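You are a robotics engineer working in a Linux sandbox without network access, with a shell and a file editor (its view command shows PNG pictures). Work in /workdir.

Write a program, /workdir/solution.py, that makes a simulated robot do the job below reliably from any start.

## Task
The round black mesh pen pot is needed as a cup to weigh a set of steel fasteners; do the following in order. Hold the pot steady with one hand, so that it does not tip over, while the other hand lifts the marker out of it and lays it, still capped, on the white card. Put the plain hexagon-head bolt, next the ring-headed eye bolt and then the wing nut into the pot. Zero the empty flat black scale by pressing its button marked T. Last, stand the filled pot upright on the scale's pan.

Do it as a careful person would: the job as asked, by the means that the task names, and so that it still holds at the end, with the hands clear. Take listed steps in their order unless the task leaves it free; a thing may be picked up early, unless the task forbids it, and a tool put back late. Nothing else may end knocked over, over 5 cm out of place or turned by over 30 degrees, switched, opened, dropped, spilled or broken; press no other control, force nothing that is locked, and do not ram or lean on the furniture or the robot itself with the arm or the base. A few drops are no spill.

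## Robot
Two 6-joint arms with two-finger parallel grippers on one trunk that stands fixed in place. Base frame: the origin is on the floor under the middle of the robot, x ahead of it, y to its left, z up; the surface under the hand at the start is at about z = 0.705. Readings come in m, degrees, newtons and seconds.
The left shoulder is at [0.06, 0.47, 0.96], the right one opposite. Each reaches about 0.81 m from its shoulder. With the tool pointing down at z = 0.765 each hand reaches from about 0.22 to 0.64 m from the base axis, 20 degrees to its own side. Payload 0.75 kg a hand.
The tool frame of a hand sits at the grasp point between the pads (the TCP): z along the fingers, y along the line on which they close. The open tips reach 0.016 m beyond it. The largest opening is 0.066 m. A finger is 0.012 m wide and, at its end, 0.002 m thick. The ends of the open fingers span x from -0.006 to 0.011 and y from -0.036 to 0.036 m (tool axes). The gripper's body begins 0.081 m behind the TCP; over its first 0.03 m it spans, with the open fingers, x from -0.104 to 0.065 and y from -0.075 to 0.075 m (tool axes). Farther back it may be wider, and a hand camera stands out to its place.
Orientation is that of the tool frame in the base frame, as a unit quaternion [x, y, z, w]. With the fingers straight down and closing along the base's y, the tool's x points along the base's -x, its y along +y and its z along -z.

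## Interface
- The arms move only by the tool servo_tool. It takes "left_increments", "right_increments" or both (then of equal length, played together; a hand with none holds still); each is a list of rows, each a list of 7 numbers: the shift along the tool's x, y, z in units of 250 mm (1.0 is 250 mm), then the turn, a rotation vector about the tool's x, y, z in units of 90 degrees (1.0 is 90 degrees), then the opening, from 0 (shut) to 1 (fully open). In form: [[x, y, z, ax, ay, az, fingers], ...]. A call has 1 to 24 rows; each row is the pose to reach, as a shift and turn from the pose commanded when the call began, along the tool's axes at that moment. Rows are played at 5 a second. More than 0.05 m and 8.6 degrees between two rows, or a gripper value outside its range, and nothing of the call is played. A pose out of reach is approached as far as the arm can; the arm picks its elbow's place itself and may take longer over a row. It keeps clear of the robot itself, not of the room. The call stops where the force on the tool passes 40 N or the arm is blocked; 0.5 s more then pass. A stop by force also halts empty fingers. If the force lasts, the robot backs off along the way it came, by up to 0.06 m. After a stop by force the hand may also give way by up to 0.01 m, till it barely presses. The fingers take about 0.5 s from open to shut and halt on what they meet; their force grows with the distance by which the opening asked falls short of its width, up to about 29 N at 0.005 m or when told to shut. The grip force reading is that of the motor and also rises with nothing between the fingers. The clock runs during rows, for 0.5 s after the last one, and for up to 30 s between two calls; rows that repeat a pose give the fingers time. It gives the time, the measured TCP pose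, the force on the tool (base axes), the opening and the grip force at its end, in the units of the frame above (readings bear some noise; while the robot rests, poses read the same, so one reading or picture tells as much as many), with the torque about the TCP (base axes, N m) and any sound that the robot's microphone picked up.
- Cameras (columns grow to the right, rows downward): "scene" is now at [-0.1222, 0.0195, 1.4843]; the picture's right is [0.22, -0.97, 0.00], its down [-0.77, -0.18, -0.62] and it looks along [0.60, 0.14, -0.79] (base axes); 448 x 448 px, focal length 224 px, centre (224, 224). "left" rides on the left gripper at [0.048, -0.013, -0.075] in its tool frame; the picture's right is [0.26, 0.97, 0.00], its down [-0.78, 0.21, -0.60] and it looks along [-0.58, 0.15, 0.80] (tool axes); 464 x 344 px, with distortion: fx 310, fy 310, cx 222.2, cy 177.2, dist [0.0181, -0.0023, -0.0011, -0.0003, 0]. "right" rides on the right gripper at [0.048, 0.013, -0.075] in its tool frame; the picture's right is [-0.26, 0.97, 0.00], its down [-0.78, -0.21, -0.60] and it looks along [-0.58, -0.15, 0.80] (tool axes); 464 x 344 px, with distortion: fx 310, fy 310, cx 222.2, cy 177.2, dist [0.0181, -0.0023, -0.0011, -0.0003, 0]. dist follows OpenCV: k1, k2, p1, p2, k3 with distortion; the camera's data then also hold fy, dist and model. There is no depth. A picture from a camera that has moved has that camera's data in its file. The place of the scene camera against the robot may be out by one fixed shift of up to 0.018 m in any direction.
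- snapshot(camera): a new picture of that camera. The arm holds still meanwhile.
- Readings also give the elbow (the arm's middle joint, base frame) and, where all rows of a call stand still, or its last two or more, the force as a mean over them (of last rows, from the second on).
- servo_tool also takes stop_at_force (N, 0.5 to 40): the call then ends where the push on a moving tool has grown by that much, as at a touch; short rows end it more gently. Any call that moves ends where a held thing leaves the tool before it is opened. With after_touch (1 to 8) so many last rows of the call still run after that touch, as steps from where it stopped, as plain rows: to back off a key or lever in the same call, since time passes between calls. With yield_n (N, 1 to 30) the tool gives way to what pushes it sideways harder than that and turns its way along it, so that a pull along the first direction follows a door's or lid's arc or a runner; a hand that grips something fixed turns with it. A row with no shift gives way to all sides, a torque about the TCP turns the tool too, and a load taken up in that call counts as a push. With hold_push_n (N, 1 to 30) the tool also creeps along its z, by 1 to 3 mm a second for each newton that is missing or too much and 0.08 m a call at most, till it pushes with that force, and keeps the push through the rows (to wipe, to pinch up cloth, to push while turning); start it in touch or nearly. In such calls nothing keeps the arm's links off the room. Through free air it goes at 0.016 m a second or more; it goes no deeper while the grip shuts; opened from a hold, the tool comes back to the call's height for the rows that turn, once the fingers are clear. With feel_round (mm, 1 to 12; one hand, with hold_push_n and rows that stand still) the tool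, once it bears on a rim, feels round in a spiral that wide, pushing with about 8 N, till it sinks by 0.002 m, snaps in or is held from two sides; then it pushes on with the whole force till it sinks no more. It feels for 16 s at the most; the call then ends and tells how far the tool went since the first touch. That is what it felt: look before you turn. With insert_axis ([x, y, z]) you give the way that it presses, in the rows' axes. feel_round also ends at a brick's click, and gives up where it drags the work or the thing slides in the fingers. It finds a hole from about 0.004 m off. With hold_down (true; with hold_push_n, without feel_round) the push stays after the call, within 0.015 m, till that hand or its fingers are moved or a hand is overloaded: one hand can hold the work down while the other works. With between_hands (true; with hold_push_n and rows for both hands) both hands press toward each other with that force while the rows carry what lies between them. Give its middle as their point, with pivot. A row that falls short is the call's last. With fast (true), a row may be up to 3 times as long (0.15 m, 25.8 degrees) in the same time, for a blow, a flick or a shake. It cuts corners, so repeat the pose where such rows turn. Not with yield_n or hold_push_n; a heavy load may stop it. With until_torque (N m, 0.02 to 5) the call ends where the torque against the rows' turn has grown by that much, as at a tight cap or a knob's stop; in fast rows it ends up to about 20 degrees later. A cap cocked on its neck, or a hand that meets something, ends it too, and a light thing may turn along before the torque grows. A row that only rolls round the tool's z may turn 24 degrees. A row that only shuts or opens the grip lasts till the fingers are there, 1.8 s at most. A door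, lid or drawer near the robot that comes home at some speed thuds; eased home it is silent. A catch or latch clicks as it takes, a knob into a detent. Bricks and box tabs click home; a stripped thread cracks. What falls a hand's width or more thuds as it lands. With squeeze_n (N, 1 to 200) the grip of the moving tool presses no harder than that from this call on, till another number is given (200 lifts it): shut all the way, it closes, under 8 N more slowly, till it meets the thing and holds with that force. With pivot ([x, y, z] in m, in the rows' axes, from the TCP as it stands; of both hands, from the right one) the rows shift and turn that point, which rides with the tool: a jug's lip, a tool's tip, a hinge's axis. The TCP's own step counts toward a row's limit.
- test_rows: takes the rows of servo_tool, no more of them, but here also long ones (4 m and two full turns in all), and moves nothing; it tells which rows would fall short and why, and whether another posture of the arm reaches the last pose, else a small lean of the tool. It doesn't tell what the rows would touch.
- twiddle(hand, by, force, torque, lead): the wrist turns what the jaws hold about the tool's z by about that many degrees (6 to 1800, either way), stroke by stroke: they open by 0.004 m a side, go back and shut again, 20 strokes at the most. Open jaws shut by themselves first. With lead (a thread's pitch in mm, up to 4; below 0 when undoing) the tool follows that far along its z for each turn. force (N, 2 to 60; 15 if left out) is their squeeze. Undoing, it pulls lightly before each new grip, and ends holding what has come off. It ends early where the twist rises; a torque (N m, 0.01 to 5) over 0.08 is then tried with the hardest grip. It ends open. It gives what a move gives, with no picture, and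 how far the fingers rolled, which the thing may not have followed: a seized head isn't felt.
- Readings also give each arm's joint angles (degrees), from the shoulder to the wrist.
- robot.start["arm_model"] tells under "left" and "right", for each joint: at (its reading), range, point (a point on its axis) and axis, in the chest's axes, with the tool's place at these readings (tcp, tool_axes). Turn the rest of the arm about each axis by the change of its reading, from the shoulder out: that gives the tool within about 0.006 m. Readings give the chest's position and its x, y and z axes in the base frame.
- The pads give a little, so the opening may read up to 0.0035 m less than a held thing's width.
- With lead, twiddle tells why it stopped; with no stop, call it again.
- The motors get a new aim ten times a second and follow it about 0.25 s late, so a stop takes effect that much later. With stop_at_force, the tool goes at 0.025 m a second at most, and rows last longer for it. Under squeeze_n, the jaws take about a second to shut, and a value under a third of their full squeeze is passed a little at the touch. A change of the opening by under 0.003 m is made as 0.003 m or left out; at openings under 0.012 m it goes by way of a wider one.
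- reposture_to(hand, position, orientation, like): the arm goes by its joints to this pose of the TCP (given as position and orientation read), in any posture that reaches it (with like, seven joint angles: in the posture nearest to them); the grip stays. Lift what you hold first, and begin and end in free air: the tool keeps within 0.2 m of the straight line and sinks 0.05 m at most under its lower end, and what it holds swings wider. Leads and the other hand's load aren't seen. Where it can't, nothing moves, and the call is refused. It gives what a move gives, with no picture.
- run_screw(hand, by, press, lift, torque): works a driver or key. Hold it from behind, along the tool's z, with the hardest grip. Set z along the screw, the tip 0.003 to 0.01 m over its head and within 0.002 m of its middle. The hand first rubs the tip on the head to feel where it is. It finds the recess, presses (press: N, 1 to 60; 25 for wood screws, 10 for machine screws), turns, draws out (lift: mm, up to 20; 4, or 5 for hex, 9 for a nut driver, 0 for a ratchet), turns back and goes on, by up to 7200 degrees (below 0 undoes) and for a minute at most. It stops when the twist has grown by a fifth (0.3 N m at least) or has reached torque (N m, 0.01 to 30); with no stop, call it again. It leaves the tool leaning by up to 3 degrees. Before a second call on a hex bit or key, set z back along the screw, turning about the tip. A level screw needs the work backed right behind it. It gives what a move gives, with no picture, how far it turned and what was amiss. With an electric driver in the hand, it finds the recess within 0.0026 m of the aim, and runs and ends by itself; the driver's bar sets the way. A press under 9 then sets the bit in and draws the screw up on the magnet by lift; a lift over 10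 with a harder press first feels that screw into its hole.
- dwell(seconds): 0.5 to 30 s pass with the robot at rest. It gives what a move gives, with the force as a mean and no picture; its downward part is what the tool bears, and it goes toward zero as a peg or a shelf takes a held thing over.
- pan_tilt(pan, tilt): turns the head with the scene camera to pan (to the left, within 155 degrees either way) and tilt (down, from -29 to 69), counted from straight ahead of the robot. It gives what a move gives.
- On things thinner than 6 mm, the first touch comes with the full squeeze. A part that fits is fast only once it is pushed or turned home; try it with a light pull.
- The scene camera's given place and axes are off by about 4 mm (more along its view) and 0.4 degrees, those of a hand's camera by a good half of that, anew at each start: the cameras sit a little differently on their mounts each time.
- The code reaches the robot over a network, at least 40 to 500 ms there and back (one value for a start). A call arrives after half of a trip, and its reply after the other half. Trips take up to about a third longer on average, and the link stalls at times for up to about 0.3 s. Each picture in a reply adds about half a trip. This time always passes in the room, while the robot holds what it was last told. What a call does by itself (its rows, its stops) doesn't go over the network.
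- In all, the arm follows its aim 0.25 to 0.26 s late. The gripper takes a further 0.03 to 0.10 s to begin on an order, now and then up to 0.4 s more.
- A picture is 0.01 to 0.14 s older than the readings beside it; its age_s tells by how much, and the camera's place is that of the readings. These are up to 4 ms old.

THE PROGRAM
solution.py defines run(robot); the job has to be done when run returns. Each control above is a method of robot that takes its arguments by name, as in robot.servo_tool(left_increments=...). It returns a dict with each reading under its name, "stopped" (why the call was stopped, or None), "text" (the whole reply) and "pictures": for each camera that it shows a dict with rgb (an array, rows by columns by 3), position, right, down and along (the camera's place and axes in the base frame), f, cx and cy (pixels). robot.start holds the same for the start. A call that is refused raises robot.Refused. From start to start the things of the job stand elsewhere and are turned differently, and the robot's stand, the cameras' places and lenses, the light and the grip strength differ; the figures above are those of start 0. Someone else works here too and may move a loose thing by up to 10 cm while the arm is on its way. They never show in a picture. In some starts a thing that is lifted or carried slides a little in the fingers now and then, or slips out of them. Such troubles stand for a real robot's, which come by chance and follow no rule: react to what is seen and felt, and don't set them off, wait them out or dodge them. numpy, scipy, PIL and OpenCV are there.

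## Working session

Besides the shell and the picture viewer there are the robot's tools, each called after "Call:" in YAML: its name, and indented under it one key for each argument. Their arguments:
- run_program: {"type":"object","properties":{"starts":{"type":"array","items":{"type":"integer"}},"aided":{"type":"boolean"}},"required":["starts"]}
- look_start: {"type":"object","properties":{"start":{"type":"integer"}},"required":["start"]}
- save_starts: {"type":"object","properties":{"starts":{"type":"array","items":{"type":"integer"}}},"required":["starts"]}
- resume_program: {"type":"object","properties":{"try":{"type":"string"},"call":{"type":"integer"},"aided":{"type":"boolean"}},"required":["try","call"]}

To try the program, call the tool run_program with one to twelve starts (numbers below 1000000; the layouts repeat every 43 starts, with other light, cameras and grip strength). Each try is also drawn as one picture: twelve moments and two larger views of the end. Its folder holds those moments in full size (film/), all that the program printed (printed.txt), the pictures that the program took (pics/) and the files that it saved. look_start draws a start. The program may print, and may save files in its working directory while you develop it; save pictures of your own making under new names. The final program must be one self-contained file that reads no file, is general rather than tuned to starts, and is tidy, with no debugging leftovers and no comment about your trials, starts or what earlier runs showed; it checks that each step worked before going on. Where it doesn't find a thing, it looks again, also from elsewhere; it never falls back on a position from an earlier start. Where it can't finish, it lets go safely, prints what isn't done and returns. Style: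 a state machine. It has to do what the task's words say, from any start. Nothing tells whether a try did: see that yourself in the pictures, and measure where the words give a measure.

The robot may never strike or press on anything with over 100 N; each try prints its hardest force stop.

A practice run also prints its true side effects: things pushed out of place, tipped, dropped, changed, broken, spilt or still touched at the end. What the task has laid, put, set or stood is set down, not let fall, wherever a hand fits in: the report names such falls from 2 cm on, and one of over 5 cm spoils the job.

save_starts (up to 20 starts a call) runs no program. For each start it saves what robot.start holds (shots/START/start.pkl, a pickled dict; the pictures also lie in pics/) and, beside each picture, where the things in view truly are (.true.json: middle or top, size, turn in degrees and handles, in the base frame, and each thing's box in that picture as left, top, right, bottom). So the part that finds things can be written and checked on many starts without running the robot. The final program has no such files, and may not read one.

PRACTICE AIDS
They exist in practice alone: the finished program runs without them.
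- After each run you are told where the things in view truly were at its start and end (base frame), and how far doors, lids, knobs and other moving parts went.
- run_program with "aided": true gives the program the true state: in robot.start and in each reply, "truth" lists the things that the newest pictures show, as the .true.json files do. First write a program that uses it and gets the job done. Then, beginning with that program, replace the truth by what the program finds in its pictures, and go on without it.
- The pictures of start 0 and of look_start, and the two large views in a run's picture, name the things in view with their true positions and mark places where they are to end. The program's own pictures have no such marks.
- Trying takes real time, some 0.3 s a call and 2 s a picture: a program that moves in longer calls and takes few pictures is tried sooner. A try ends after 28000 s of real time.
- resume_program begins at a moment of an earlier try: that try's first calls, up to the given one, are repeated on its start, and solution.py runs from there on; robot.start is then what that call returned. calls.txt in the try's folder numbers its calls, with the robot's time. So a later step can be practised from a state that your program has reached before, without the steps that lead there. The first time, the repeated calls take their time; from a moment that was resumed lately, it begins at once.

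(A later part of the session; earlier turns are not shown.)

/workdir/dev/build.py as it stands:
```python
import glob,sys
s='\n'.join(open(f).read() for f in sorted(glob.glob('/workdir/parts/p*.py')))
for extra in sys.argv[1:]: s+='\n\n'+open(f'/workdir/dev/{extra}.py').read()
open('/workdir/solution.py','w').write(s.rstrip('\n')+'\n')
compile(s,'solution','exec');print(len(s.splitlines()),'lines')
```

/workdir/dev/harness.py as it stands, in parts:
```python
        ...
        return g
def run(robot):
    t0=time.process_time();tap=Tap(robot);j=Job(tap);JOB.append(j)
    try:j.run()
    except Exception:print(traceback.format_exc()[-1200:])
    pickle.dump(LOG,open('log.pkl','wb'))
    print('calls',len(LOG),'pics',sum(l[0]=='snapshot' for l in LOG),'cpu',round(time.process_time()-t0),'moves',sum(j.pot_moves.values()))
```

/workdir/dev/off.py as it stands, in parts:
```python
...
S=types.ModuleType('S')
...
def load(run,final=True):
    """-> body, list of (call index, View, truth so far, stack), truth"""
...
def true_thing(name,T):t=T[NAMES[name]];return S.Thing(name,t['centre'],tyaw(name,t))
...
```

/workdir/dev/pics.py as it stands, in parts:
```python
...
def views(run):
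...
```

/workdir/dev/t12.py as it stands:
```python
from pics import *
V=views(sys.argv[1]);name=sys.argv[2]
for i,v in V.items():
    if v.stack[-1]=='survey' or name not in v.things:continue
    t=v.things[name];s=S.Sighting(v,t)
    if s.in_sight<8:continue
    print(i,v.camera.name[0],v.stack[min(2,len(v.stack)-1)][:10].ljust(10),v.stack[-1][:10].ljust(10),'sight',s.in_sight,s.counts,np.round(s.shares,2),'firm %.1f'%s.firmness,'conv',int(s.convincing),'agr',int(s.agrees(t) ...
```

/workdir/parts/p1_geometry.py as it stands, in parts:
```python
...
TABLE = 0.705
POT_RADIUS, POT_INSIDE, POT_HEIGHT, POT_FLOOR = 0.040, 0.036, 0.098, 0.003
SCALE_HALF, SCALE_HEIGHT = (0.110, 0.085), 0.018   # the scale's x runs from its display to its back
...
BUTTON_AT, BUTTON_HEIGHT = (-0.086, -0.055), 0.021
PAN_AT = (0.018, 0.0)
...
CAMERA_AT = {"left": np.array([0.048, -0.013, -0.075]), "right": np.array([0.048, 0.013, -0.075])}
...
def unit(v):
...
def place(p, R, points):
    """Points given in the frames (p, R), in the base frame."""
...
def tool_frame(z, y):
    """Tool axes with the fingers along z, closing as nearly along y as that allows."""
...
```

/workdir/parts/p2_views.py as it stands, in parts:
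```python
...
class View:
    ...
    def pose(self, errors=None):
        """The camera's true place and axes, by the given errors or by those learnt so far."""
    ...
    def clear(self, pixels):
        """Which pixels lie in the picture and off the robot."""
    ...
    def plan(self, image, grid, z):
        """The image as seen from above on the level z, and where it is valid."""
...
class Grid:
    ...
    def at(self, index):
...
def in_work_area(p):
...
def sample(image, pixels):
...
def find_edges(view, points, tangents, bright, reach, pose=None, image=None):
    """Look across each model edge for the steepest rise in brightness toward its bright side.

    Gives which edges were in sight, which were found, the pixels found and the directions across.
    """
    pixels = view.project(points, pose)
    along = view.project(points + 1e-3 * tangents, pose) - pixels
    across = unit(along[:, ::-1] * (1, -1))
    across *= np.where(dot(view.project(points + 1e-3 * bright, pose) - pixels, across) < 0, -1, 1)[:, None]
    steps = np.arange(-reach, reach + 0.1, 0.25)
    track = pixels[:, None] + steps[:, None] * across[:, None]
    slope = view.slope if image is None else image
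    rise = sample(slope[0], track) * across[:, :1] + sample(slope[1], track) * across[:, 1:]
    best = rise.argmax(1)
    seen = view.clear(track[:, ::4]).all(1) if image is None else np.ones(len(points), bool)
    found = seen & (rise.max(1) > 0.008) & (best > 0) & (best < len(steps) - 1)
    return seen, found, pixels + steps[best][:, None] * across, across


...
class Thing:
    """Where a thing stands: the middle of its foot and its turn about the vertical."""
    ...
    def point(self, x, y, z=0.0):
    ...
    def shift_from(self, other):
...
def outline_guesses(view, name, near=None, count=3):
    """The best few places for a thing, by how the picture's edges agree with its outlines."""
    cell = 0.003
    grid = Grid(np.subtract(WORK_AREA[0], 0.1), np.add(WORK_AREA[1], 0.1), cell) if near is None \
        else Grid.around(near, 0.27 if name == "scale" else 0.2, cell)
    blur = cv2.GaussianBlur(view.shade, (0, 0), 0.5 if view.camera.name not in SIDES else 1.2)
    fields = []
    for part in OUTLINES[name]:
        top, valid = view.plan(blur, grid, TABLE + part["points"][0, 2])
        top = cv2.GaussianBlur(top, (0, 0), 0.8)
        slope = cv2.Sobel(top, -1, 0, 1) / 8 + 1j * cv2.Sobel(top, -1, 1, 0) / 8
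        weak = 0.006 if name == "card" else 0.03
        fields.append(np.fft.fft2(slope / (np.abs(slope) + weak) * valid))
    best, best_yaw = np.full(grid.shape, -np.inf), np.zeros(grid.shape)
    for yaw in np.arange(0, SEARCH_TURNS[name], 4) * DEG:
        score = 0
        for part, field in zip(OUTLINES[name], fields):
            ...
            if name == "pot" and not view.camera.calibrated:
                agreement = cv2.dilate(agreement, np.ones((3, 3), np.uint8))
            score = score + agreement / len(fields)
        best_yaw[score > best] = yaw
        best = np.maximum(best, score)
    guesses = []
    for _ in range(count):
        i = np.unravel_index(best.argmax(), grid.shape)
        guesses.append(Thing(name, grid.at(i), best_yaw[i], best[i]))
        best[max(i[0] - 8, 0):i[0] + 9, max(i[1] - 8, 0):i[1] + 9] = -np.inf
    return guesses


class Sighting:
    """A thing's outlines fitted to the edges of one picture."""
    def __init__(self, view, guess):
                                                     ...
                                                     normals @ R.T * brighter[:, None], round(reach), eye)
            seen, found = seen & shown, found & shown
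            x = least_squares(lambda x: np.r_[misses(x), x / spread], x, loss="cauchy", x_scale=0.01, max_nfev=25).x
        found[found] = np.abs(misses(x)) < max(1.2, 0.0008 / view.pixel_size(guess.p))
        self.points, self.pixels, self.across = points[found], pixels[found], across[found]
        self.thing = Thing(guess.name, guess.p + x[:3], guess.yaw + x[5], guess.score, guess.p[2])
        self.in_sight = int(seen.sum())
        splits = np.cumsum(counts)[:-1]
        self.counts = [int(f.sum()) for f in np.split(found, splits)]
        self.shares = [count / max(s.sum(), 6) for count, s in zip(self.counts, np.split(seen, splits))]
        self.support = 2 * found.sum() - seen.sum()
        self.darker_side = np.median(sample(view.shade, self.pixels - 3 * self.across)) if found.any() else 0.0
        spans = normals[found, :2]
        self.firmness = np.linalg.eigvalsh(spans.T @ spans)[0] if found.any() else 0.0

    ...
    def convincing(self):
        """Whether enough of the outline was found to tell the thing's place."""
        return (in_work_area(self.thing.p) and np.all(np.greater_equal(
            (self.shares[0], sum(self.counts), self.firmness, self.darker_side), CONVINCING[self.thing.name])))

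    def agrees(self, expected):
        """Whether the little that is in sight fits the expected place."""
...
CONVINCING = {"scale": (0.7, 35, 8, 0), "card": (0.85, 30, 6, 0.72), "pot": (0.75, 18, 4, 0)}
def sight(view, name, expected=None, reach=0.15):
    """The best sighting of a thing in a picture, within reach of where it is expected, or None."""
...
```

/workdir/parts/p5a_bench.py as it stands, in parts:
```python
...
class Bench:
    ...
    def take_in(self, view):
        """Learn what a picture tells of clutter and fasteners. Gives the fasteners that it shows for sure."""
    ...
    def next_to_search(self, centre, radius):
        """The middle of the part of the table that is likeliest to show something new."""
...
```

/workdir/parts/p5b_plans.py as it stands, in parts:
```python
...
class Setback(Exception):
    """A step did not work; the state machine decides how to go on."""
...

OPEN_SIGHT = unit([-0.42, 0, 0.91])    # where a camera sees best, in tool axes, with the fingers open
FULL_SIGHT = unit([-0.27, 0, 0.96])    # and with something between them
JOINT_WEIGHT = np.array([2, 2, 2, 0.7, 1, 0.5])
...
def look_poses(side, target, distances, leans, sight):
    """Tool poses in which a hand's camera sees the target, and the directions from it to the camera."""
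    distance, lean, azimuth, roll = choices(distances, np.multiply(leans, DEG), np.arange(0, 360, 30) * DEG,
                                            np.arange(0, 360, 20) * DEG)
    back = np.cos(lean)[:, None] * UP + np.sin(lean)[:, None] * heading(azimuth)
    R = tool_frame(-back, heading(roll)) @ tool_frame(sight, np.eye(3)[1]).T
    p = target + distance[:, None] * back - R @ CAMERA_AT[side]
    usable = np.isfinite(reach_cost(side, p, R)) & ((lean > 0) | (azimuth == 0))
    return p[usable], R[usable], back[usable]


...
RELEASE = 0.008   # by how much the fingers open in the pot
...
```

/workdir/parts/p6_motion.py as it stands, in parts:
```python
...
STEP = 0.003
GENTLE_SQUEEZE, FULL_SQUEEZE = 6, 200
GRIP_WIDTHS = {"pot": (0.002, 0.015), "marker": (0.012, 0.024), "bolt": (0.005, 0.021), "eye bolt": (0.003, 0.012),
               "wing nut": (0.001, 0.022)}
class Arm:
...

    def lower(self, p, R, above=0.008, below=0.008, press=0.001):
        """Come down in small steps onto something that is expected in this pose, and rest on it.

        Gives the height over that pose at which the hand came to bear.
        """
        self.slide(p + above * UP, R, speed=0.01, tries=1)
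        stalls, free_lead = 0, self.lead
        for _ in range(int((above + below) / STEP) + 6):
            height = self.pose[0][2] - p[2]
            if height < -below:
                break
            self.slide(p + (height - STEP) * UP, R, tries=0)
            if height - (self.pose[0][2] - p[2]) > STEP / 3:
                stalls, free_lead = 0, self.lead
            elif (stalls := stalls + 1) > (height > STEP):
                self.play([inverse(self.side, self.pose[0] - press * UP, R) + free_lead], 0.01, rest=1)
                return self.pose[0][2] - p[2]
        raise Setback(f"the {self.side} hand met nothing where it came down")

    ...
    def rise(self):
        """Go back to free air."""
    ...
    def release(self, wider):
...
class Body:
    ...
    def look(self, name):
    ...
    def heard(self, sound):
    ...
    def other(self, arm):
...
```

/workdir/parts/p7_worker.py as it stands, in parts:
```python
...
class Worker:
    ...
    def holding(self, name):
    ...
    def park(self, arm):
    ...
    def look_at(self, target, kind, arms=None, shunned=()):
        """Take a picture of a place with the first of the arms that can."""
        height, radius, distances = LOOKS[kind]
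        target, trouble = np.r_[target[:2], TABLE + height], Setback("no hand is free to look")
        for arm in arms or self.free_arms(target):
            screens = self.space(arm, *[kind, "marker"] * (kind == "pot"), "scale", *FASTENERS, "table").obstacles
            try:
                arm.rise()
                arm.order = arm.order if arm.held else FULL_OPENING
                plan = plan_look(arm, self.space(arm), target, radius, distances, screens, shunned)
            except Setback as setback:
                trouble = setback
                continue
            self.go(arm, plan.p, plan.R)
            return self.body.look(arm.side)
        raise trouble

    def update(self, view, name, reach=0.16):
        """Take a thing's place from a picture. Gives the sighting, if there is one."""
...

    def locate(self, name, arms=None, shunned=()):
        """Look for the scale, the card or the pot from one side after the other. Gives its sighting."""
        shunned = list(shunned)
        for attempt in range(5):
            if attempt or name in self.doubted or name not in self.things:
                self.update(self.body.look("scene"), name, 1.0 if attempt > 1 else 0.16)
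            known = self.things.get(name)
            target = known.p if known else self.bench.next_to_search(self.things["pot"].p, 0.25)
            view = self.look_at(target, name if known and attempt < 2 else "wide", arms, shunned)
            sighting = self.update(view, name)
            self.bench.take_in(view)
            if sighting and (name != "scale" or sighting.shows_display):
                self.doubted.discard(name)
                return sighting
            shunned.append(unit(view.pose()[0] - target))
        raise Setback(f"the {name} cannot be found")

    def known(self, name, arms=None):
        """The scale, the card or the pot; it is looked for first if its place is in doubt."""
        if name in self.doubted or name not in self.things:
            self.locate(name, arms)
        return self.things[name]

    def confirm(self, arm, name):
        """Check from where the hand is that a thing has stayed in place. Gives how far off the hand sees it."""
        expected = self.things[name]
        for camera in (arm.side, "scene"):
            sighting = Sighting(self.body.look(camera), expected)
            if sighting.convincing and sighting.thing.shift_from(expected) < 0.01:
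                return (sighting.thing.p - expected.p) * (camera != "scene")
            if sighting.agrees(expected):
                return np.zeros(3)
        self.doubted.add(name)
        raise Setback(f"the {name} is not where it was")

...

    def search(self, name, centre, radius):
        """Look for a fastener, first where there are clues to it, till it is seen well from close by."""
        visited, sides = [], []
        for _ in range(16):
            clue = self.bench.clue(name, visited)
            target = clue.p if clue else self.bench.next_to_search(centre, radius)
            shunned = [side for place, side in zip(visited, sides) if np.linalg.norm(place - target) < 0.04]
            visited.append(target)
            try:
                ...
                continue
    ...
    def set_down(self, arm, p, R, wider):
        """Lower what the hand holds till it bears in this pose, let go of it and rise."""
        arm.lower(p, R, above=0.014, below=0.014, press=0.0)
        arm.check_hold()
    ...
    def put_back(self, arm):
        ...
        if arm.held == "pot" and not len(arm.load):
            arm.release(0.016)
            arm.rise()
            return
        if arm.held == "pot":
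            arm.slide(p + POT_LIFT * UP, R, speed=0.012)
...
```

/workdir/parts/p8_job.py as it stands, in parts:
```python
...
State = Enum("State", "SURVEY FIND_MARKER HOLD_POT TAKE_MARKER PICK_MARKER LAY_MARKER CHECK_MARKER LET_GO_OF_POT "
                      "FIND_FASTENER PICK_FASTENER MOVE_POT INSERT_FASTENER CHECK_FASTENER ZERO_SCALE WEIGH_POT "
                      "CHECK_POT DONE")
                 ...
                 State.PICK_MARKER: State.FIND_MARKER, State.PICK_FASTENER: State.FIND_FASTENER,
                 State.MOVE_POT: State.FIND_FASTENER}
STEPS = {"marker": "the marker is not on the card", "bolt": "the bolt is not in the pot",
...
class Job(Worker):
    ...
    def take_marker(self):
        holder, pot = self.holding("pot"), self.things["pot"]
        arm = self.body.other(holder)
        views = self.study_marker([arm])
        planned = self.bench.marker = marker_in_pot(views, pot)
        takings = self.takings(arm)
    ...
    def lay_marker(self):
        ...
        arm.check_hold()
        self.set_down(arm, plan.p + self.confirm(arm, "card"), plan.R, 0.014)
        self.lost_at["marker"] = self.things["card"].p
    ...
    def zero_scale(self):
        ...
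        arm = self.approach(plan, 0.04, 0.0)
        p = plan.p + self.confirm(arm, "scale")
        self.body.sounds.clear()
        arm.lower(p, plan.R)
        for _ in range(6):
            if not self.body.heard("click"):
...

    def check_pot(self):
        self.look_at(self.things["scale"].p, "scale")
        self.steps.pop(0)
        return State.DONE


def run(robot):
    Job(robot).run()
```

View /workdir/dev/s.png

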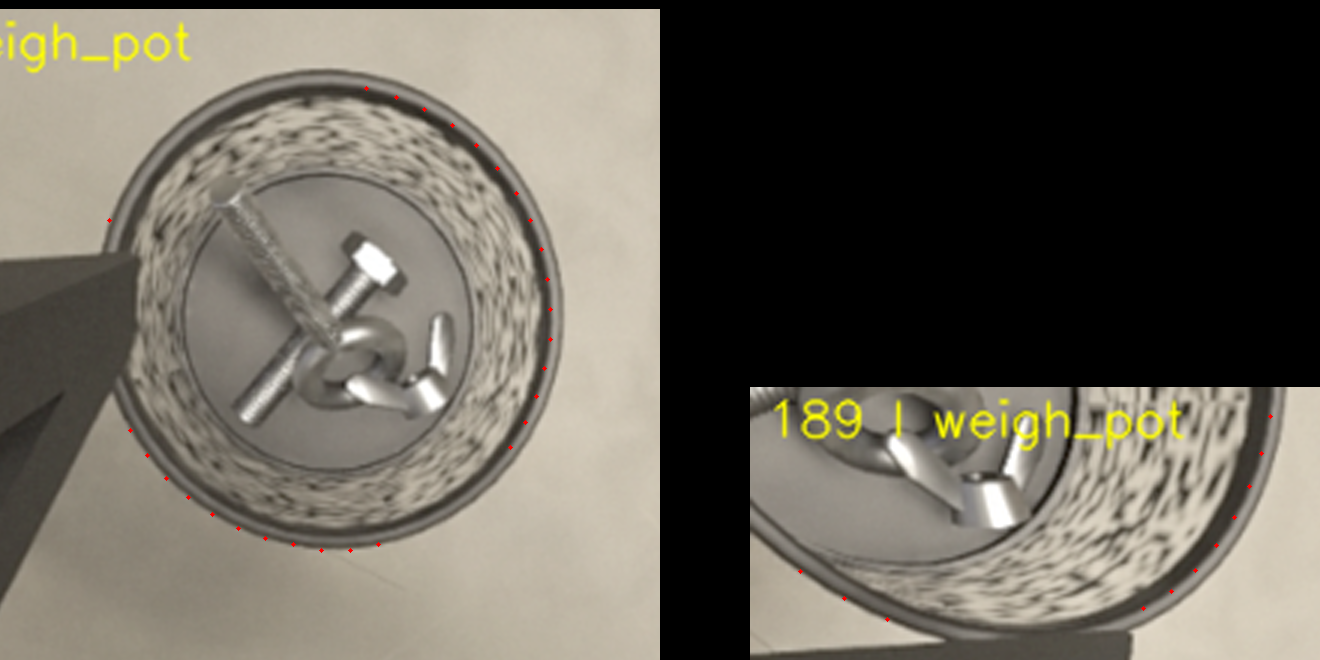

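```bash
cd /workdir; python3 - <<'EOF'
def sub(f,*pairs):
    s=open(f).read()
    for a,b in pairs:
        assert a in s,(f,a)
        s=s.replace(a,b)
    open(f,'w').write(s)
sub('parts/p2_views.py',
('''    best = rise.argmax(1)
''','''    beyond = sample(view.shade, track + 2 * across[:, None]) if image is None else 1.0
    best = (rise * np.minimum(beyond, 1.0) ** 2).argmax(1)
'''),
('''        self.counts = [int(f.sum()) for f in np.split(found, splits)]
''','''        self.counts = [int(f.sum()) for f in np.split(found, splits)]
        self.seens = [int(f.sum()) for f in np.split(seen, splits)]
'''))
sub('parts/p5b_plans.py',
('''OPEN_SIGHT = unit([-0.42, 0, 0.91])    # where a camera sees best, in tool axes, with the fingers open
FULL_SIGHT = unit([-0.27, 0, 0.96])    # and with something between them''','''OPEN_SIGHT = np.array([0.004, 0, 0.02])   # toward where a camera sees best, in tool axes, with the fingers open
FULL_SIGHT = np.array([0.022, 0, 0.02])   # and with something between them'''),
("tool_frame(sight, np.eye(3)[1]).T","tool_frame(sight - CAMERA_AT[side], np.eye(3)[1]).T"))
EOF
cd dev; cat > t13.py <<'EOF'
from pics import *
import collections
rows=[]
for run in sys.argv[1:]:
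    V=list(views(run).values()) if int(run[:3])>=10 else load(run)[1]
    for v in V:
        T=v.T if 'pen pot' in v.T else V[0].T;t=true_thing('pot',T);t.p[2]=T['pen pot']['centre'][2]-.049
        for g in S.outline_guesses(v,'pot',t.p,3):
            s=S.Sighting(v,g)
            if sum(s.counts)>=10:rows.append((run,v.i,v.camera.name,s.thing.shift_from(t),s.counts,s.seens,s.firmness,s.convincing,s.darker_side,(s.thing.p-t.p)[:2]))
pickle.dump(rows,open('/tmp/rows_%s.pkl'%sys.argv[1],'wb'))
EOF
(python3 t13.py 010_start0 008_start12 009_start1 009_start2 009_start17 & python3 t13.py 009_start24 009_start27 009_start28 009_start37 009_start42; wait); python3 - <<'EOF'
import pickle,glob,numpy as np
R=sum([pickle.load(open(f,'rb')) for f in glob.glob('/tmp/rows_*.pkl')],[])
T=[r for r in R if r[3]<.014];F=[r for r in R if r[3]>=.014]
print(len(T),len(F),'old rule',sum(r[7] for r in T),sum(r[7] for r in F))
for sh in(.65,.7,.75,.8):
  for n in (15,18,22):
    ok=lambda r:sum(r[4])>=max(n,sh*sum(r[5])) and r[6]>=4
    print(sh,n,sum(map(ok,T)),[(r[0][4:],r[1],r[2][0],round(r[3]*1e3),r[4],r[5]) for r in F if ok(r)][:5])
print([(r[0][4:],r[1],r[2][0],r[4],r[5]) for r in T if sum(r[4])<.75*sum(r[5])])
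EOF
python3 t12.py 010_start0 pot | awk '$1==108||$1==141||$1==169||$1==186||$1==134||$1==52||$1==54'
```

```text
213 251 old rule 139 10
0.65 15 191 [('start0', 99, 's', 71, [18, 13], [24, 22]), ('start1', 31, 'r', 17, [0, 16], [0, 22]), ('start2', 19, 'l', 18, [0, 18], [0, 23]), ('start17', 14, 'l', 21, [21, 20], [25, 22]), ('start17', 14, 'l', 21, [20, 20], [25, 22])]
0.65 18 187 [('start0', 99, 's', 71, [18, 13], [24, 22]), ('start2', 19, 'l', 18, [0, 18], [0, 23]), ('start17', 14, 'l', 21, [21, 20], [25, 22]), ('start17', 14, 'l', 21, [20, 20], [25, 22]), ('start37', 4, 's', 65, [21, 11], [25, 22])]
0.65 22 164 [('start0', 99, 's', 71, [18, 13], [24, 22]), ('start17', 14, 'l', 21, [21, 20], [25, 22]), ('start17', 14, 'l', 21, [20, 20], [25, 22]), ('start37', 4, 's', 65, [21, 11], [25, 22]), ('start37', 4, 's', 281, [11, 20], [24, 22])]
0.7 15 190 [('start1', 31, 'r', 17, [0, 16], [0, 22]), ('start2', 19, 'l', 18, [0, 18], [0, 23]), ('start17', 14, 'l', 21, [21, 20], [25, 22]), ('start17', 14, 'l', 21, [20, 20], [25, 22])]
0.7 18 186 [('start2', 19, 'l', 18, [0, 18], [0, 23]), ('start17', 14, 'l', 21, [21, 20], [25, 22]), ('start17', 14, 'l', 21, [20, 20], [25, 22])]
0.7 22 163 [('start17', 14, 'l', 21, [21, 20], [25, 22]), ('start17', 14, 'l', 21, [20, 20], [25, 22])]
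0.75 15 179 [('start2', 19, 'l', 18, [0, 18], [0, 23]), ('start17', 14, 'l', 21, [21, 20], [25, 22]), ('start17', 14, 'l', 21, [20, 20], [25, 22])]
0.75 18 176 [('start2', 19, 'l', 18, [0, 18], [0, 23]), ('start17', 14, 'l', 21, [21, 20], [25, 22]), ('start17', 14, 'l', 21, [20, 20], [25, 22])]
0.75 22 153 [('start17', 14, 'l', 21, [21, 20], [25, 22]), ('start17', 14, 'l', 21, [20, 20], [25, 22])]
0.8 15 174 [('start17', 14, 'l', 21, [21, 20], [25, 22]), ('start17', 14, 'l', 21, [20, 20], [25, 22])]
0.8 18 171 [('start17', 14, 'l', 21, [21, 20], [25, 22]), ('start17', 14, 'l', 21, [20, 20], [25, 22])]
0.8 22 149 [('start17', 14, 'l', 21, [21, 20], [25, 22]), ('start17', 14, 'l', 21, [20, 20], [25, 22])]
[('start0', 54, 'r', [10, 16], [17, 18]), ('start0', 57, 'r', [6, 16], [13, 18]), ('start12', 6, 'l', [2, 13], [19, 13]), ('start12', 20, 'l', [8, 14], [25, 22]), ('start12', 42, 'l', [9, 5], [14, 5]), ('start12', 46, 'l', [24, 2], [28, 9]), ('start12', 50, 'l', [20, 13], [28, 18]), ('start12', 53, 'r', [6, 9], [6, 15]), ('start1', 49, 'l', [20, 7], [30, 7]), ('start2', 8, 'l', [5, 17], [26, 21]), ('start2', 45, 'l', [22, 5], [30, 8]), ('start17', 52, 'l', [24, 9], [28, 18]), ('start24', 43, 'l', [22, 6], [29, 10]), ('start27', 30, 'r', [1, 11], [7, 15]), ('start27', 41, 'l', [20, 7], [20, 17]), ('start28', 46, 'l', [0, 13], [0, 18]), ('start37', 47, 'l', [17, 7], [28, 9]), ('start37', 54, 'r', [30, 0], [41, 0]), ('start42', 35, 'r', [9, 21], [26, 21]), ('start42', 46, 'l', [24, 3], [29, 11])]
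52 r study_mark take_marke sight 32 [10, 16] [0.62 1.  ] firm 7.4 conv 0 agr 1 [ 1.414 -4.112]
54 r study_mark take_marke sight 34 [10, 16] [0.59 0.94] firm 8.2 conv 0 agr 1 [ 1.502 -3.857]
108 l locate     check_fast sight 41 [41, 0] [1. 0.] firm 17.5 conv 1 agr 1 [0.241 4.687]
134 r insert_fas insert_fas sight 20 [14, 0] [0.7 0. ] firm 4.1 conv 0 agr 1 [ 1.036 -2.443]
141 l locate     check_fast sight 42 [42, 0] [1. 0.] firm 18.3 conv 1 agr 1 [ 0.312 -1.204]
169 l locate     check_fast sight 40 [40, 0] [1. 0.] firm 16.7 conv 1 agr 1 [-0.29  -1.069]
186 l locate     weigh_pot  sight 42 [42, 0] [1. 0.] firm 18.3 conv 1 agr 1 [ 0.215 -1.644]
```

```bash
cd /workdir; cat > dev/ed.py <<'EOF'
def sub(f,*pairs):
    f='/workdir/parts/'+[x for x in __import__('os').listdir('/workdir/parts') if x.startswith(f)][0]
    s=open(f).read()
    for a,b in pairs:
        assert s.count(a)==1,(f,s.count(a),a)
        s=s.replace(a,b)
    open(f,'w').write(s)
def cut(f,start,end,new):
    """replace from start up to (not including) end"""
    f='/workdir/parts/'+[x for x in __import__('os').listdir('/workdir/parts') if x.startswith(f)][0]
    s=open(f).read();assert s.count(start)==1,(start,s.count(start));a=s.index(start);b=s.index(end,a+1) if end else len(s)
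    open(f,'w').write(s[:a]+new+s[b:])
EOF
cd dev; python3 - <<'EOF'
from ed import *
sub('p2',
('''        self.seens = [int(f.sum()) for f in np.split(seen, splits)]
''',''),
('''        return (in_work_area(self.thing.p) and np.all(np.greater_equal(
            (self.shares[0], sum(self.counts), self.firmness, self.darker_side), CONVINCING[self.thing.name])))
''','''        share = self.shares[0] if self.thing.name == "scale" else sum(self.counts) / max(self.in_sight, 1)
        marks = share, sum(self.counts), self.firmness, self.darker_side
        return in_work_area(self.thing.p) and np.all(np.greater_equal(marks, CONVINCING[self.thing.name]))
'''),
('''    cell = 0.003
''','''    cell, level = 0.003, TABLE if near is None or name != "pot" else near[2]
'''),
('''view.plan(blur, grid, TABLE + part["points"][0, 2])''','''view.plan(blur, grid, level + part["points"][0, 2])'''),
('''Thing(name, grid.at(i), best_yaw[i], best[i])''','''Thing(name, grid.at(i), best_yaw[i], best[i], level)'''),
)
sub('p6',
('''def lower(self, p, R, above=0.008, below=0.008, press=0.001):
        """Come down in small steps onto something that is expected in this pose, and rest on it.

        Gives the height over that pose at which the hand came to bear.
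        """''','''def lower(self, p, R, above=0.008, below=0.008, press=0.001, until=None):
        """Come down in small steps onto something that is expected in this pose, and rest on it.

        The command is left `press` lower than where the hand came to bear. A sound may end the move
        sooner. Gives the height of the hand over that pose.
        """'''),
('''            if height - (self.pose[0][2] - p[2]) > STEP / 3:
''','''            if until and self.body.heard(until):
                return self.pose[0][2] - p[2]
            if height - (self.pose[0][2] - p[2]) > STEP / 3:
'''),
('"pot": (0.002, 0.015)','"pot": (0.001, 0.015)'))
cut('p7','    def locate(self','    def known(','''    def locate(self, name, arms=None, shunned=()):
        """Look for the scale, the card or the pot from one side after the other. Gives its sighting."""
        shunned = list(shunned)
        for attempt in range(5):
            if attempt == 2:
                for arm in self.arms.values():
                    self.park(arm)
            if attempt or name not in self.things:
                self.update(self.body.look("scene"), name, 1.0 if attempt > 1 else 0.16)
            known = self.things.get(name)
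            target = known.p if known else self.bench.next_to_search(self.things["pot"].p, 0.25)
            view = self.look_at(target, name if known and attempt != 2 else "wide", arms, shunned)
            sighting = self.update(view, name)
            self.bench.take_in(view)
            if sighting and (name != "scale" or sighting.shows_display):
                self.doubted.discard(name)
                return sighting
            if not sighting or sighting.thing.shift_from(known or sighting.thing) < 0.02:
                shunned.append(unit(view.pose()[0] - target))
        raise Setback(f"the {name} cannot be found")

''')
cut('p7','    def confirm(self','    def search(','''    def confirm(self, arm, name, spot=(0, 0)):
        """Check from where the hand is that a thing has stayed in place.

        Gives how far from its expected place the hand sees that spot of it.
        """
        expected = self.things[name]
        own = Sighting(self.body.look(arm.side), expected)
        if own.agrees(expected) and own.firmness > 2:
            return own.thing.point(*spot) - expected.point(*spot)
        if own.agrees(expected) or Sighting(self.body.look("scene"), expected).agrees(expected):
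            return np.zeros(3)
        self.doubted.add(name)
        raise Setback(f"the {name} is not where it was")

    def study_marker(self, arms):
        """Look at the pot from two sides for the marker in it. Gives the pictures."""
        views, shunned = [], [self.bench.marker.axis] if self.bench.marker else []
        while len(views) < 2:
            pot = self.things["pot"]
            if self.holding("pot"):
                sighting = Sighting(self.look_at(pot.p, "pot", arms, shunned), pot)
                self.things["pot"] = sighting.thing if sighting.agrees(pot) else pot
            else:
                sighting = self.locate("pot", arms, shunned)
                views = views if sighting.thing.shift_from(pot) < 0.01 or len(shunned) > 3 else []
            views.append(sighting.view)
            shunned.append(unit(sighting.view.pose()[0] - pot.point(0, 0, POT_HEIGHT)))
        return views

''')
sub('p7',
('above=0.014, below=0.014, press=0.0)','above=0.014, below=0.014, press=-0.004)'),
('''            arm.release(0.016)
            arm.rise()
''','''            arm.release(0.016)
            arm.rise()
            self.doubted.add("pot")
'''),
('''target, trouble = np.r_[target[:2], TABLE + height]''','''target, trouble = np.r_[target[:2], min(target[2], TABLE + SCALE_HEIGHT) + height]'''))
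sub('p8',
('''        holder, pot = self.holding("pot"), self.things["pot"]
        arm = self.body.other(holder)
        views = self.study_marker([arm])
''','''        holder = self.holding("pot")
        arm = self.body.other(holder)
        views, pot = self.study_marker([arm]), self.things["pot"]
'''),
('plan.R, 0.014)','plan.R, RELEASE)'),
('''        p = plan.p + self.confirm(arm, "scale")
        self.body.sounds.clear()
        arm.lower(p, plan.R)
''','''        p = plan.p + self.confirm(arm, "scale", BUTTON_AT)
        self.body.sounds.clear()
        arm.lower(p, plan.R, until="click")
'''),
('''                 State.MOVE_POT: State.FIND_FASTENER}''','''                 State.MOVE_POT: State.FIND_FASTENER, State.WEIGH_POT: State.CHECK_POT}'''))
cut('p8','    def check_pot(','def run(robot)','''    def check_pot(self):
        pan = Thing("pot", self.known("scale").point(*PAN_AT), 0.0, level=TABLE + SCALE_HEIGHT)
        shunned = []
        for _ in range(2):
            view = self.look_at(pan.p, "scale", shunned=shunned)
            sighting = sight(view, "pot", pan, 0.1)
            if sighting and sighting.thing.shift_from(pan) < 0.035:
                self.steps.pop(0)
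                return State.DONE
            if sighting:
                self.things["pot"] = sighting.thing
                break
            shunned.append(unit(view.pose()[0] - pan.p))
            self.things["pot"].p[2] = TABLE
        self.setbacks["pot"] += 1
        return State.WEIGH_POT


''')
EOF
cd ..; python3 dev/build.py harness
```

```text
2152 lines
```

Call:
run_program:
  starts: [2,27,28,9]
  aided: true

```text
start 2: the program ran to its end; ended at 429 s after 236 calls; force stops 0; side effects: none; picture: runs/011_start2/film.png
truly, at the start (base frame, m): pen pot middle [0.5, -0.1, 0.754], turned -90.0 degrees; test card middle [0.276, -0.151, 0.706], turned 128.0 degrees; bolt middle [0.354, -0.318, 0.714], turned -115.0 degrees; eye bolt middle [0.536, -0.202, 0.709], turned -21.0 degrees; wing nut middle [0.674, -0.153, 0.715], turned 83.0 degrees; parts scale tare button middle [0.384, 0.075, 0.724], slid to -0.0 (shut 0.0, open 0.002); parts scale pan top [0.488, 0.13, 0.723], turned -90.0 degrees; marker cap middle [0.469, -0.1, 0.816], turned -180.0 degrees; scanner power key middle [0.548, -0.361, 0.775], slid to -0.0 (shut 0.0, open 0.002); parts scale middle [0.47, 0.13, 0.714], turned -90.0 degrees; scanner scan key middle [0.588, -0.361, 0.775], slid to -0.0 (shut 0.0, open 0.002)
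truly, at the end (base frame, m): pen pot middle [0.501, -0.101, 0.754], turned -82.0 degrees; marker middle [0.271, -0.163, 0.716], turned 7.0 degrees; test card middle [0.277, -0.154, 0.706], turned 128.0 degrees; eye bolt middle [0.54, -0.198, 0.709], turned -31.0 degrees; wing nut middle [0.674, -0.153, 0.715], turned 83.0 degrees; parts scale pan top [0.488, 0.13, 0.723], turned -90.0 degrees
truly, parts that move: parts scale tare button slides from 0 (shut) to 2 (open) mm: -0 at the start, -0 to -0 on the way, -0 at the end; scanner power key slides from 0 (shut) to 2 (open) mm: -0 at the start, -0 to -0 on the way, -0 at the end; scanner scan key slides from 0 (shut) to 2 (open) mm: -0 at the start, -0 to -0 on the way, -0 at the end; laptop space key slides from 0 (shut) to 2 (open) mm: -0 at the start, -0 to -0 on the way, -0 at the end; laptop lid turns from 0 (shut) to 110 (open) degrees: 110.2 at the start, 110.2 to 110.2 on the way, 110.2 at the end; laptop enter key slides from 0 (shut) to 2 (open) mm: -0 at the start, -0 to -0 on the way, -0 at the end; laptop power key slides from 0 (shut) to 2 (open) mm: -0 at the start, -0 to -0 on the way, -0 at the end
INSERT_FASTENER: the pot is not where it was
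INSERT_FASTENER: the pot is not where it was
INSERT_FASTENER: the pot is not where it was
INSERT_FASTENER: the pot is not where it was
INSERT_FASTENER: the pot is not where it was
INSERT_FASTENER: the pot is not where it was
INSERT_FASTENER: the pot is not where it was
INSERT_FASTENER: the pot is not where it was
INSERT_FASTENER: the pot is not where it was
Not done: the eye bolt is not in the pot; the wing nut is not in the pot; the scale is not zeroed; the pot is not on the scale
calls 237 pics 76 cpu 39 moves 0

start 27: the program ran to its end; ended at 624 s after 303 calls; force stops 0; side effects: none; picture: runs/011_start27/film.png
truly, at the start (base frame, m): pen pot middle [0.5, 0.1, 0.754], turned -90.0 degrees; marker middle [0.489, 0.1, 0.768], turned -180.0 degrees; test card middle [0.375, 0.12, 0.706], turned -62.0 degrees; eye bolt middle [0.544, -0.013, 0.709], turned 40.0 degrees; wing nut middle [0.595, 0.089, 0.715], turned 139.0 degrees; parts scale tare button middle [0.384, 0.275, 0.724], slid to -0.0 (shut 0.0, open 0.002); parts scale pan top [0.488, 0.33, 0.723], turned -90.0 degrees; scanner power key middle [0.548, -0.161, 0.775], slid to -0.0 (shut 0.0, open 0.002); scanner scan key middle [0.588, -0.161, 0.775], slid to -0.0 (shut 0.0, open 0.002); parts scale middle [0.47, 0.33, 0.714], turned -90.0 degrees
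truly, at the end (base frame, m): pen pot middle [0.295, -0.006, 0.754], turned -91.0 degrees; marker middle [0.38, 0.122, 0.716], turned 10.0 degrees; test card middle [0.374, 0.12, 0.706], turned -63.0 degrees; eye bolt middle [0.552, -0.017, 0.709], turned 25.0 degrees; parts scale pan top [0.488, 0.33, 0.723], turned -90.0 degrees; parts scale middle [0.47, 0.33, 0.714], turned -90.0 degrees
truly, parts that move: parts scale tare button slides from 0 (shut) to 2 (open) mm: -0 at the start, -0 to -0 on the way, -0 at the end; scanner power key slides from 0 (shut) to 2 (open) mm: -0 at the start, -0 to -0 on the way, -0 at the end; scanner scan key slides from 0 (shut) to 2 (open) mm: -0 at the start, -0 to -0 on the way, -0 at the end; laptop space key slides from 0 (shut) to 2 (open) mm: -0 at the start, -0 to -0 on the way, -0 at the end; laptop enter key slides from 0 (shut) to 2 (open) mm: -0 at the start, -0 to -0 on the way, -0 at the end; laptop lid turns from 0 (shut) to 110 (open) degrees: 110.2 at the start, 110.2 to 110.2 on the way, 110.2 at the end; battery latch turns from 0 (shut) to 90 (open) degrees: 0 at the start, 0 to 0 on the way, 0 at the end
PICK_FASTENER: the left hand did not get hold of the eye bolt
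PICK_FASTENER: the left hand did not get hold of the eye bolt
INSERT_FASTENER: the pot is not where it was
INSERT_FASTENER: the pot cannot be found
INSERT_FASTENER: the pot cannot be found
INSERT_FASTENER: the pot cannot be found
INSERT_FASTENER: the pot is not where it was
INSERT_FASTENER: the pot cannot be found
INSERT_FASTENER: the pot cannot be found
Not done: the eye bolt is not in the pot; the wing nut is not in the pot; the scale is not zeroed; the pot is not on the scale
calls 304 pics 92 cpu 82 moves 1

start 28: the program ran to its end; ended at 623 s after 310 calls; force stops 0; side effects: none; picture: runs/011_start28/film.png
truly, at the start (base frame, m): pen pot middle [0.495, 0.071, 0.754], turned -45.0 degrees; test card middle [0.262, -0.005, 0.706], turned -35.0 degrees; bolt middle [0.531, -0.135, 0.714], turned -122.0 degrees; eye bolt middle [0.545, -0.028, 0.709], turned 111.0 degrees; wing nut middle [0.581, 0.113, 0.715], turned 159.0 degrees; parts scale pan top [0.324, 0.225, 0.723], turned -45.0 degrees; marker cap middle [0.473, 0.049, 0.816], turned -135.0 degrees; parts scale middle [0.311, 0.212, 0.714], turned -45.0 degrees; laptop enter key middle [0.483, 0.496, 0.738], slid to -0.0 (shut 0.0, open 0.002); laptop middle [0.386, 0.553, 0.725], turned -42.0 degrees; laptop space key middle [0.355, 0.561, 0.738], slid to -0.0 (shut 0.0, open 0.002)
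truly, at the end (base frame, m): pen pot middle [0.323, 0.212, 0.772], turned -66.0 degrees; marker middle [0.251, 0.0, 0.716], turned -126.0 degrees; test card middle [0.261, -0.005, 0.706], turned -35.0 degrees; bolt middle [0.341, 0.203, 0.755], turned -64.0 degrees; eye bolt middle [0.325, 0.208, 0.759], turned -101.0 degrees; wing nut middle [0.322, 0.239, 0.744], turned -171.0 degrees; parts scale pan top [0.324, 0.225, 0.723], turned -45.0 degrees; laptop space key middle [0.355, 0.561, 0.738], slid to -0.0 (shut 0.0, open 0.002); laptop middle [0.386, 0.553, 0.725], turned -42.0 degrees; laptop enter key middle [0.483, 0.496, 0.738], slid to -0.0 (shut 0.0, open 0.002); laptop lid middle [0.533, 0.671, 0.872], turned to 110.2 degrees (shut 0.0, open 110.0); parts scale middle [0.311, 0.212, 0.714], turned -45.0 degrees
truly, parts that move: laptop enter key slides from 0 (shut) to 2 (open) mm: -0 at the start, -0 to -0 on the way, -0 at the end; laptop space key slides from 0 (shut) to 2 (open) mm: -0 at the start, -0 to -0 on the way, -0 at the end; laptop lid turns from 0 (shut) to 110 (open) degrees: 110.2 at the start, 110.2 to 110.2 on the way, 110.2 at the end; parts scale tare button slides from 0 (shut) to 2 (open) mm: -0 at the start, -0 to 2 on the way, -0 at the end; scanner power key slides from 0 (shut) to 2 (open) mm: -0 at the start, -0 to -0 on the way, -0 at the end; scanner scan key slides from 0 (shut) to 2 (open) mm: -0 at the start, -0 to -0 on the way, -0 at the end; battery latch turns from 0 (shut) to 90 (open) degrees: 0 at the start, 0 to 0 on the way, 0 at the end; laptop power key slides from 0 (shut) to 2 (open) mm: -0 at the start, -0 to -0 on the way, -0 at the end
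WEIGH_POT: the pot cannot be found
WEIGH_POT: the pot cannot be found
WEIGH_POT: the pot cannot be found
The job is done.
calls 311 pics 81 cpu 52 moves 1

start 9: the program ran to its end; ended at 642 s after 274 calls; force stops 0; side effects: none; picture: runs/011_start9/film.png
truly, at the start (base frame, m): pen pot middle [0.45, -0.05, 0.754], turned -90.0 degrees; marker middle [0.439, -0.05, 0.768], turned -180.0 degrees; test card middle [0.273, 0.011, 0.706], turned 85.0 degrees; bolt middle [0.295, -0.119, 0.714], turned 72.0 degrees; eye bolt middle [0.399, -0.202, 0.709], turned -25.0 degrees; wing nut middle [0.537, -0.042, 0.715], turned -93.0 degrees; parts scale tare button middle [0.334, 0.125, 0.724], slid to -0.0 (shut 0.0, open 0.002); parts scale pan top [0.438, 0.18, 0.723], turned -90.0 degrees; marker cap middle [0.419, -0.05, 0.816], turned -180.0 degrees; parts scale middle [0.42, 0.18, 0.714], turned -90.0 degrees; scanner power key middle [0.498, -0.311, 0.775], slid to -0.0 (shut 0.0, open 0.002); scanner scan key middle [0.538, -0.311, 0.775], slid to -0.0 (shut 0.0, open 0.002)
truly, at the end (base frame, m): pen pot middle [0.45, -0.049, 0.754], turned -90.0 degrees; marker middle [0.277, 0.002, 0.716], turned -14.0 degrees; test card middle [0.273, 0.011, 0.706], turned 86.0 degrees; bolt middle [0.295, -0.118, 0.714], turned 83.0 degrees; eye bolt middle [0.399, -0.202, 0.709], turned -25.0 degrees; parts scale tare button middle [0.334, 0.125, 0.724], slid to -0.0 (shut 0.0, open 0.002); parts scale pan top [0.438, 0.18, 0.723], turned -90.0 degrees; scanner power key middle [0.498, -0.311, 0.775], slid to -0.0 (shut 0.0, open 0.002); lens shutter middle [0.607, -0.476, 0.742], slid to 0.0 (shut 0.0, open 0.034); parts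 scale middle [0.42, 0.18, 0.714], turned -90.0 degrees; red scanner panel middle [0.62, -0.351, 0.755], turned -90.0 degrees
truly, parts that move: parts scale tare button slides from 0 (shut) to 2 (open) mm: -0 at the start, -0 to -0 on the way, -0 at the end; scanner power key slides from 0 (shut) to 2 (open) mm: -0 at the start, -0 to -0 on the way, -0 at the end; scanner scan key slides from 0 (shut) to 2 (open) mm: -0 at the start, -0 to -0 on the way, -0 at the end; laptop space key slides from 0 (shut) to 2 (open) mm: -0 at the start, -0 to -0 on the way, -0 at the end; battery latch turns from 0 (shut) to 90 (open) degrees: 0 at the start, 0 to 0 on the way, 0 at the end; laptop enter key slides from 0 (shut) to 2 (open) mm: -0 at the start, -0 to -0 on the way, -0 at the end; laptop lid turns from 0 (shut) to 110 (open) degrees: 110.2 at the start, 110.2 to 110.2 on the way, 110.2 at the end; laptop power key slides from 0 (shut) to 2 (open) mm: -0 at the start, -0 to -0 on the way, -0 at the end
INSERT_FASTENER: the pot is not where it was
INSERT_FASTENER: the pot is not where it was
INSERT_FASTENER: the pot is not where it was
INSERT_FASTENER: the pot is not where it was
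INSERT_FASTENER: the pot is not where it was
INSERT_FASTENER: the pot is not where it was
INSERT_FASTENER: the pot is not where it was
INSERT_FASTENER: the pot is not where it was
INSERT_FASTENER: the pot is not where it was
Not done: the bolt is not in the pot; the eye bolt is not in the pot; the wing nut is not in the pot; the scale is not zeroed; the pot is not on the scale
calls 275 pics 100 cpu 47 moves 0
```

```bash
cd /workdir/dev; for n in 2 9 27 28; do echo == $n; python3 lg.py 011_start$n | cut -c1-170 | tail -n +7 | head -14; done; python3 t12.py 011_start2 pot | grep insert | head -8;  python3 t12.py 011_start9 pot | grep insert | head -5
```

```text
== 2
find_fastener 81 - 84 pics [82, 84]  
pick_fastener 85 - 97 pics [90]  
insert_fastener 98 - 108 pics [102, 105, 106]  
check_fastener 109 - 110 pics [110]  
find_fastener 111 - 112 pics [112]  
pick_fastener 113 - 123 pics [116]  
insert_fastener 124 - 127 pics [126, 127]  
carefully 128 - 129 pics []  
insert_fastener 130 - 141 pics [131, 132, 134, 135, 137, 140, 141]  
carefully 142 - 143 pics []  
insert_fastener 144 - 155 pics [145, 146, 148, 149, 151, 154, 155]  
carefully 156 - 157 pics []  
insert_fastener 158 - 169 pics [159, 160, 162, 163, 165, 168, 169]  
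carefully 170 - 171 pics []  
== 9
find_fastener 81 - 84 pics [82, 84]  
pick_fastener 85 - 96 pics [87]  
insert_fastener 97 - 105 pics [100, 101, 104, 105]  
carefully 106 - 108 pics []  
insert_fastener 109 - 125 pics [110, 111, 113, 114, 116, 119, 120, 124, 125]  
carefully 126 - 127 pics []  
insert_fastener 128 - 144 pics [129, 130, 132, 133, 135, 139, 140, 143, 144]  
carefully 145 - 146 pics []  
insert_fastener 147 - 163 pics [148, 149, 151, 152, 154, 158, 159, 162, 163]  
carefully 164 - 165 pics []  
insert_fastener 166 - 182 pics [167, 168, 170, 171, 173, 177, 178, 181, 182]  
carefully 183 - 184 pics []  
insert_fastener 185 - 201 pics [186, 187, 189, 190, 192, 196, 197, 200, 201]  
carefully 202 - 203 pics []  
== 27
find_fastener 84 - 87 pics [85, 87]  
pick_fastener 88 - 99 pics [90]  
insert_fastener 100 - 111 pics [105, 109]  
check_fastener 112 - 113 pics [113]  
find_fastener 114 - 116 pics [116]  
move_pot 117 - 140 pics [121]  
find_fastener 141 - 145 pics [142, 145]  
pick_fastener 146 - 158 pics [149]  
carefully 159 - 160 pics []  
find_fastener 161 - 163 pics [163]  
pick_fastener 164 - 174 pics [167]  
carefully 175 - 175 pics []  
find_fastener 176 - 178 pics [178]  
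pick_fastener 179 - 189 pics [181]  
== 28
find_fastener 86 - 91 pics [87, 91]  
pick_fastener 92 - 103 pics [95]  
insert_fastener 104 - 116 pics [107, 108, 114]  
check_fastener 117 - 119 pics [119]  
find_fastener 120 - 122 pics [122]  
move_pot 123 - 146 pics [127]  
find_fastener 147 - 151 pics [149, 151]  
pick_fastener 152 - 164 pics [155]  
insert_fastener 165 - 174 pics [168, 171]  
check_fastener 175 - 177 pics [177]  
find_fastener 178 - 180 pics [180]  
pick_fastener 181 - 191 pics [183]  
insert_fastener 192 - 200 pics [194, 197]  
check_fastener 201 - 203 pics [203]  
102 r insert_fas insert_fas sight 16 [16, 0] [1. 0.] firm 6.2 conv 0 agr 1 [ 0.535 -0.898]
106 s insert_fas insert_fas sight 22 [0, 22] [0. 1.] firm 10.0 conv 1 agr 1 [2.699 0.444]
127 s insert_fas insert_fas sight 8 [0, 8] [0. 1.] firm 0.7 conv 0 agr 0 [0.885 0.976]
131 r locate     insert_fas sight 22 [22, 0] [1. 0.] firm 3.7 conv 0 agr 1 [-1.392  0.874]
132 s known      insert_fas sight 16 [0, 16] [0. 1.] firm 4.7 conv 0 agr 1 [1.23  1.529]
134 r locate     insert_fas sight 18 [18, 0] [1. 0.] firm 3.1 conv 0 agr 1 [0.664 0.181]
135 s known      insert_fas sight 33 [11, 22] [1. 1.] firm 12.7 conv 1 agr 1 [2.184 2.463]
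137 r locate     insert_fas sight 31 [16, 13] [1.   0.87] firm 7.5 conv 1 agr 1 [-2.468 -0.949]
101 s insert_fas insert_fas sight 22 [0, 22] [0. 1.] firm 10.0 conv 1 agr 1 [1.198 0.976]
105 s insert_fas insert_fas sight 8 [0, 8] [0. 1.] firm 0.7 conv 0 agr 0 [0.326 1.409]
110 r locate     insert_fas sight 21 [16, 0] [0.76 0.  ] firm 2.7 conv 0 agr 1 [1.302 0.5  ]
111 s known      insert_fas sight 38 [16, 22] [1. 1.] firm 16.5 conv 1 agr 1 [1.922 0.194]
113 r locate     insert_fas sight 16 [16, 0] [1. 0.] firm 1.9 conv 0 agr 1 [-2.296 -0.133]
```

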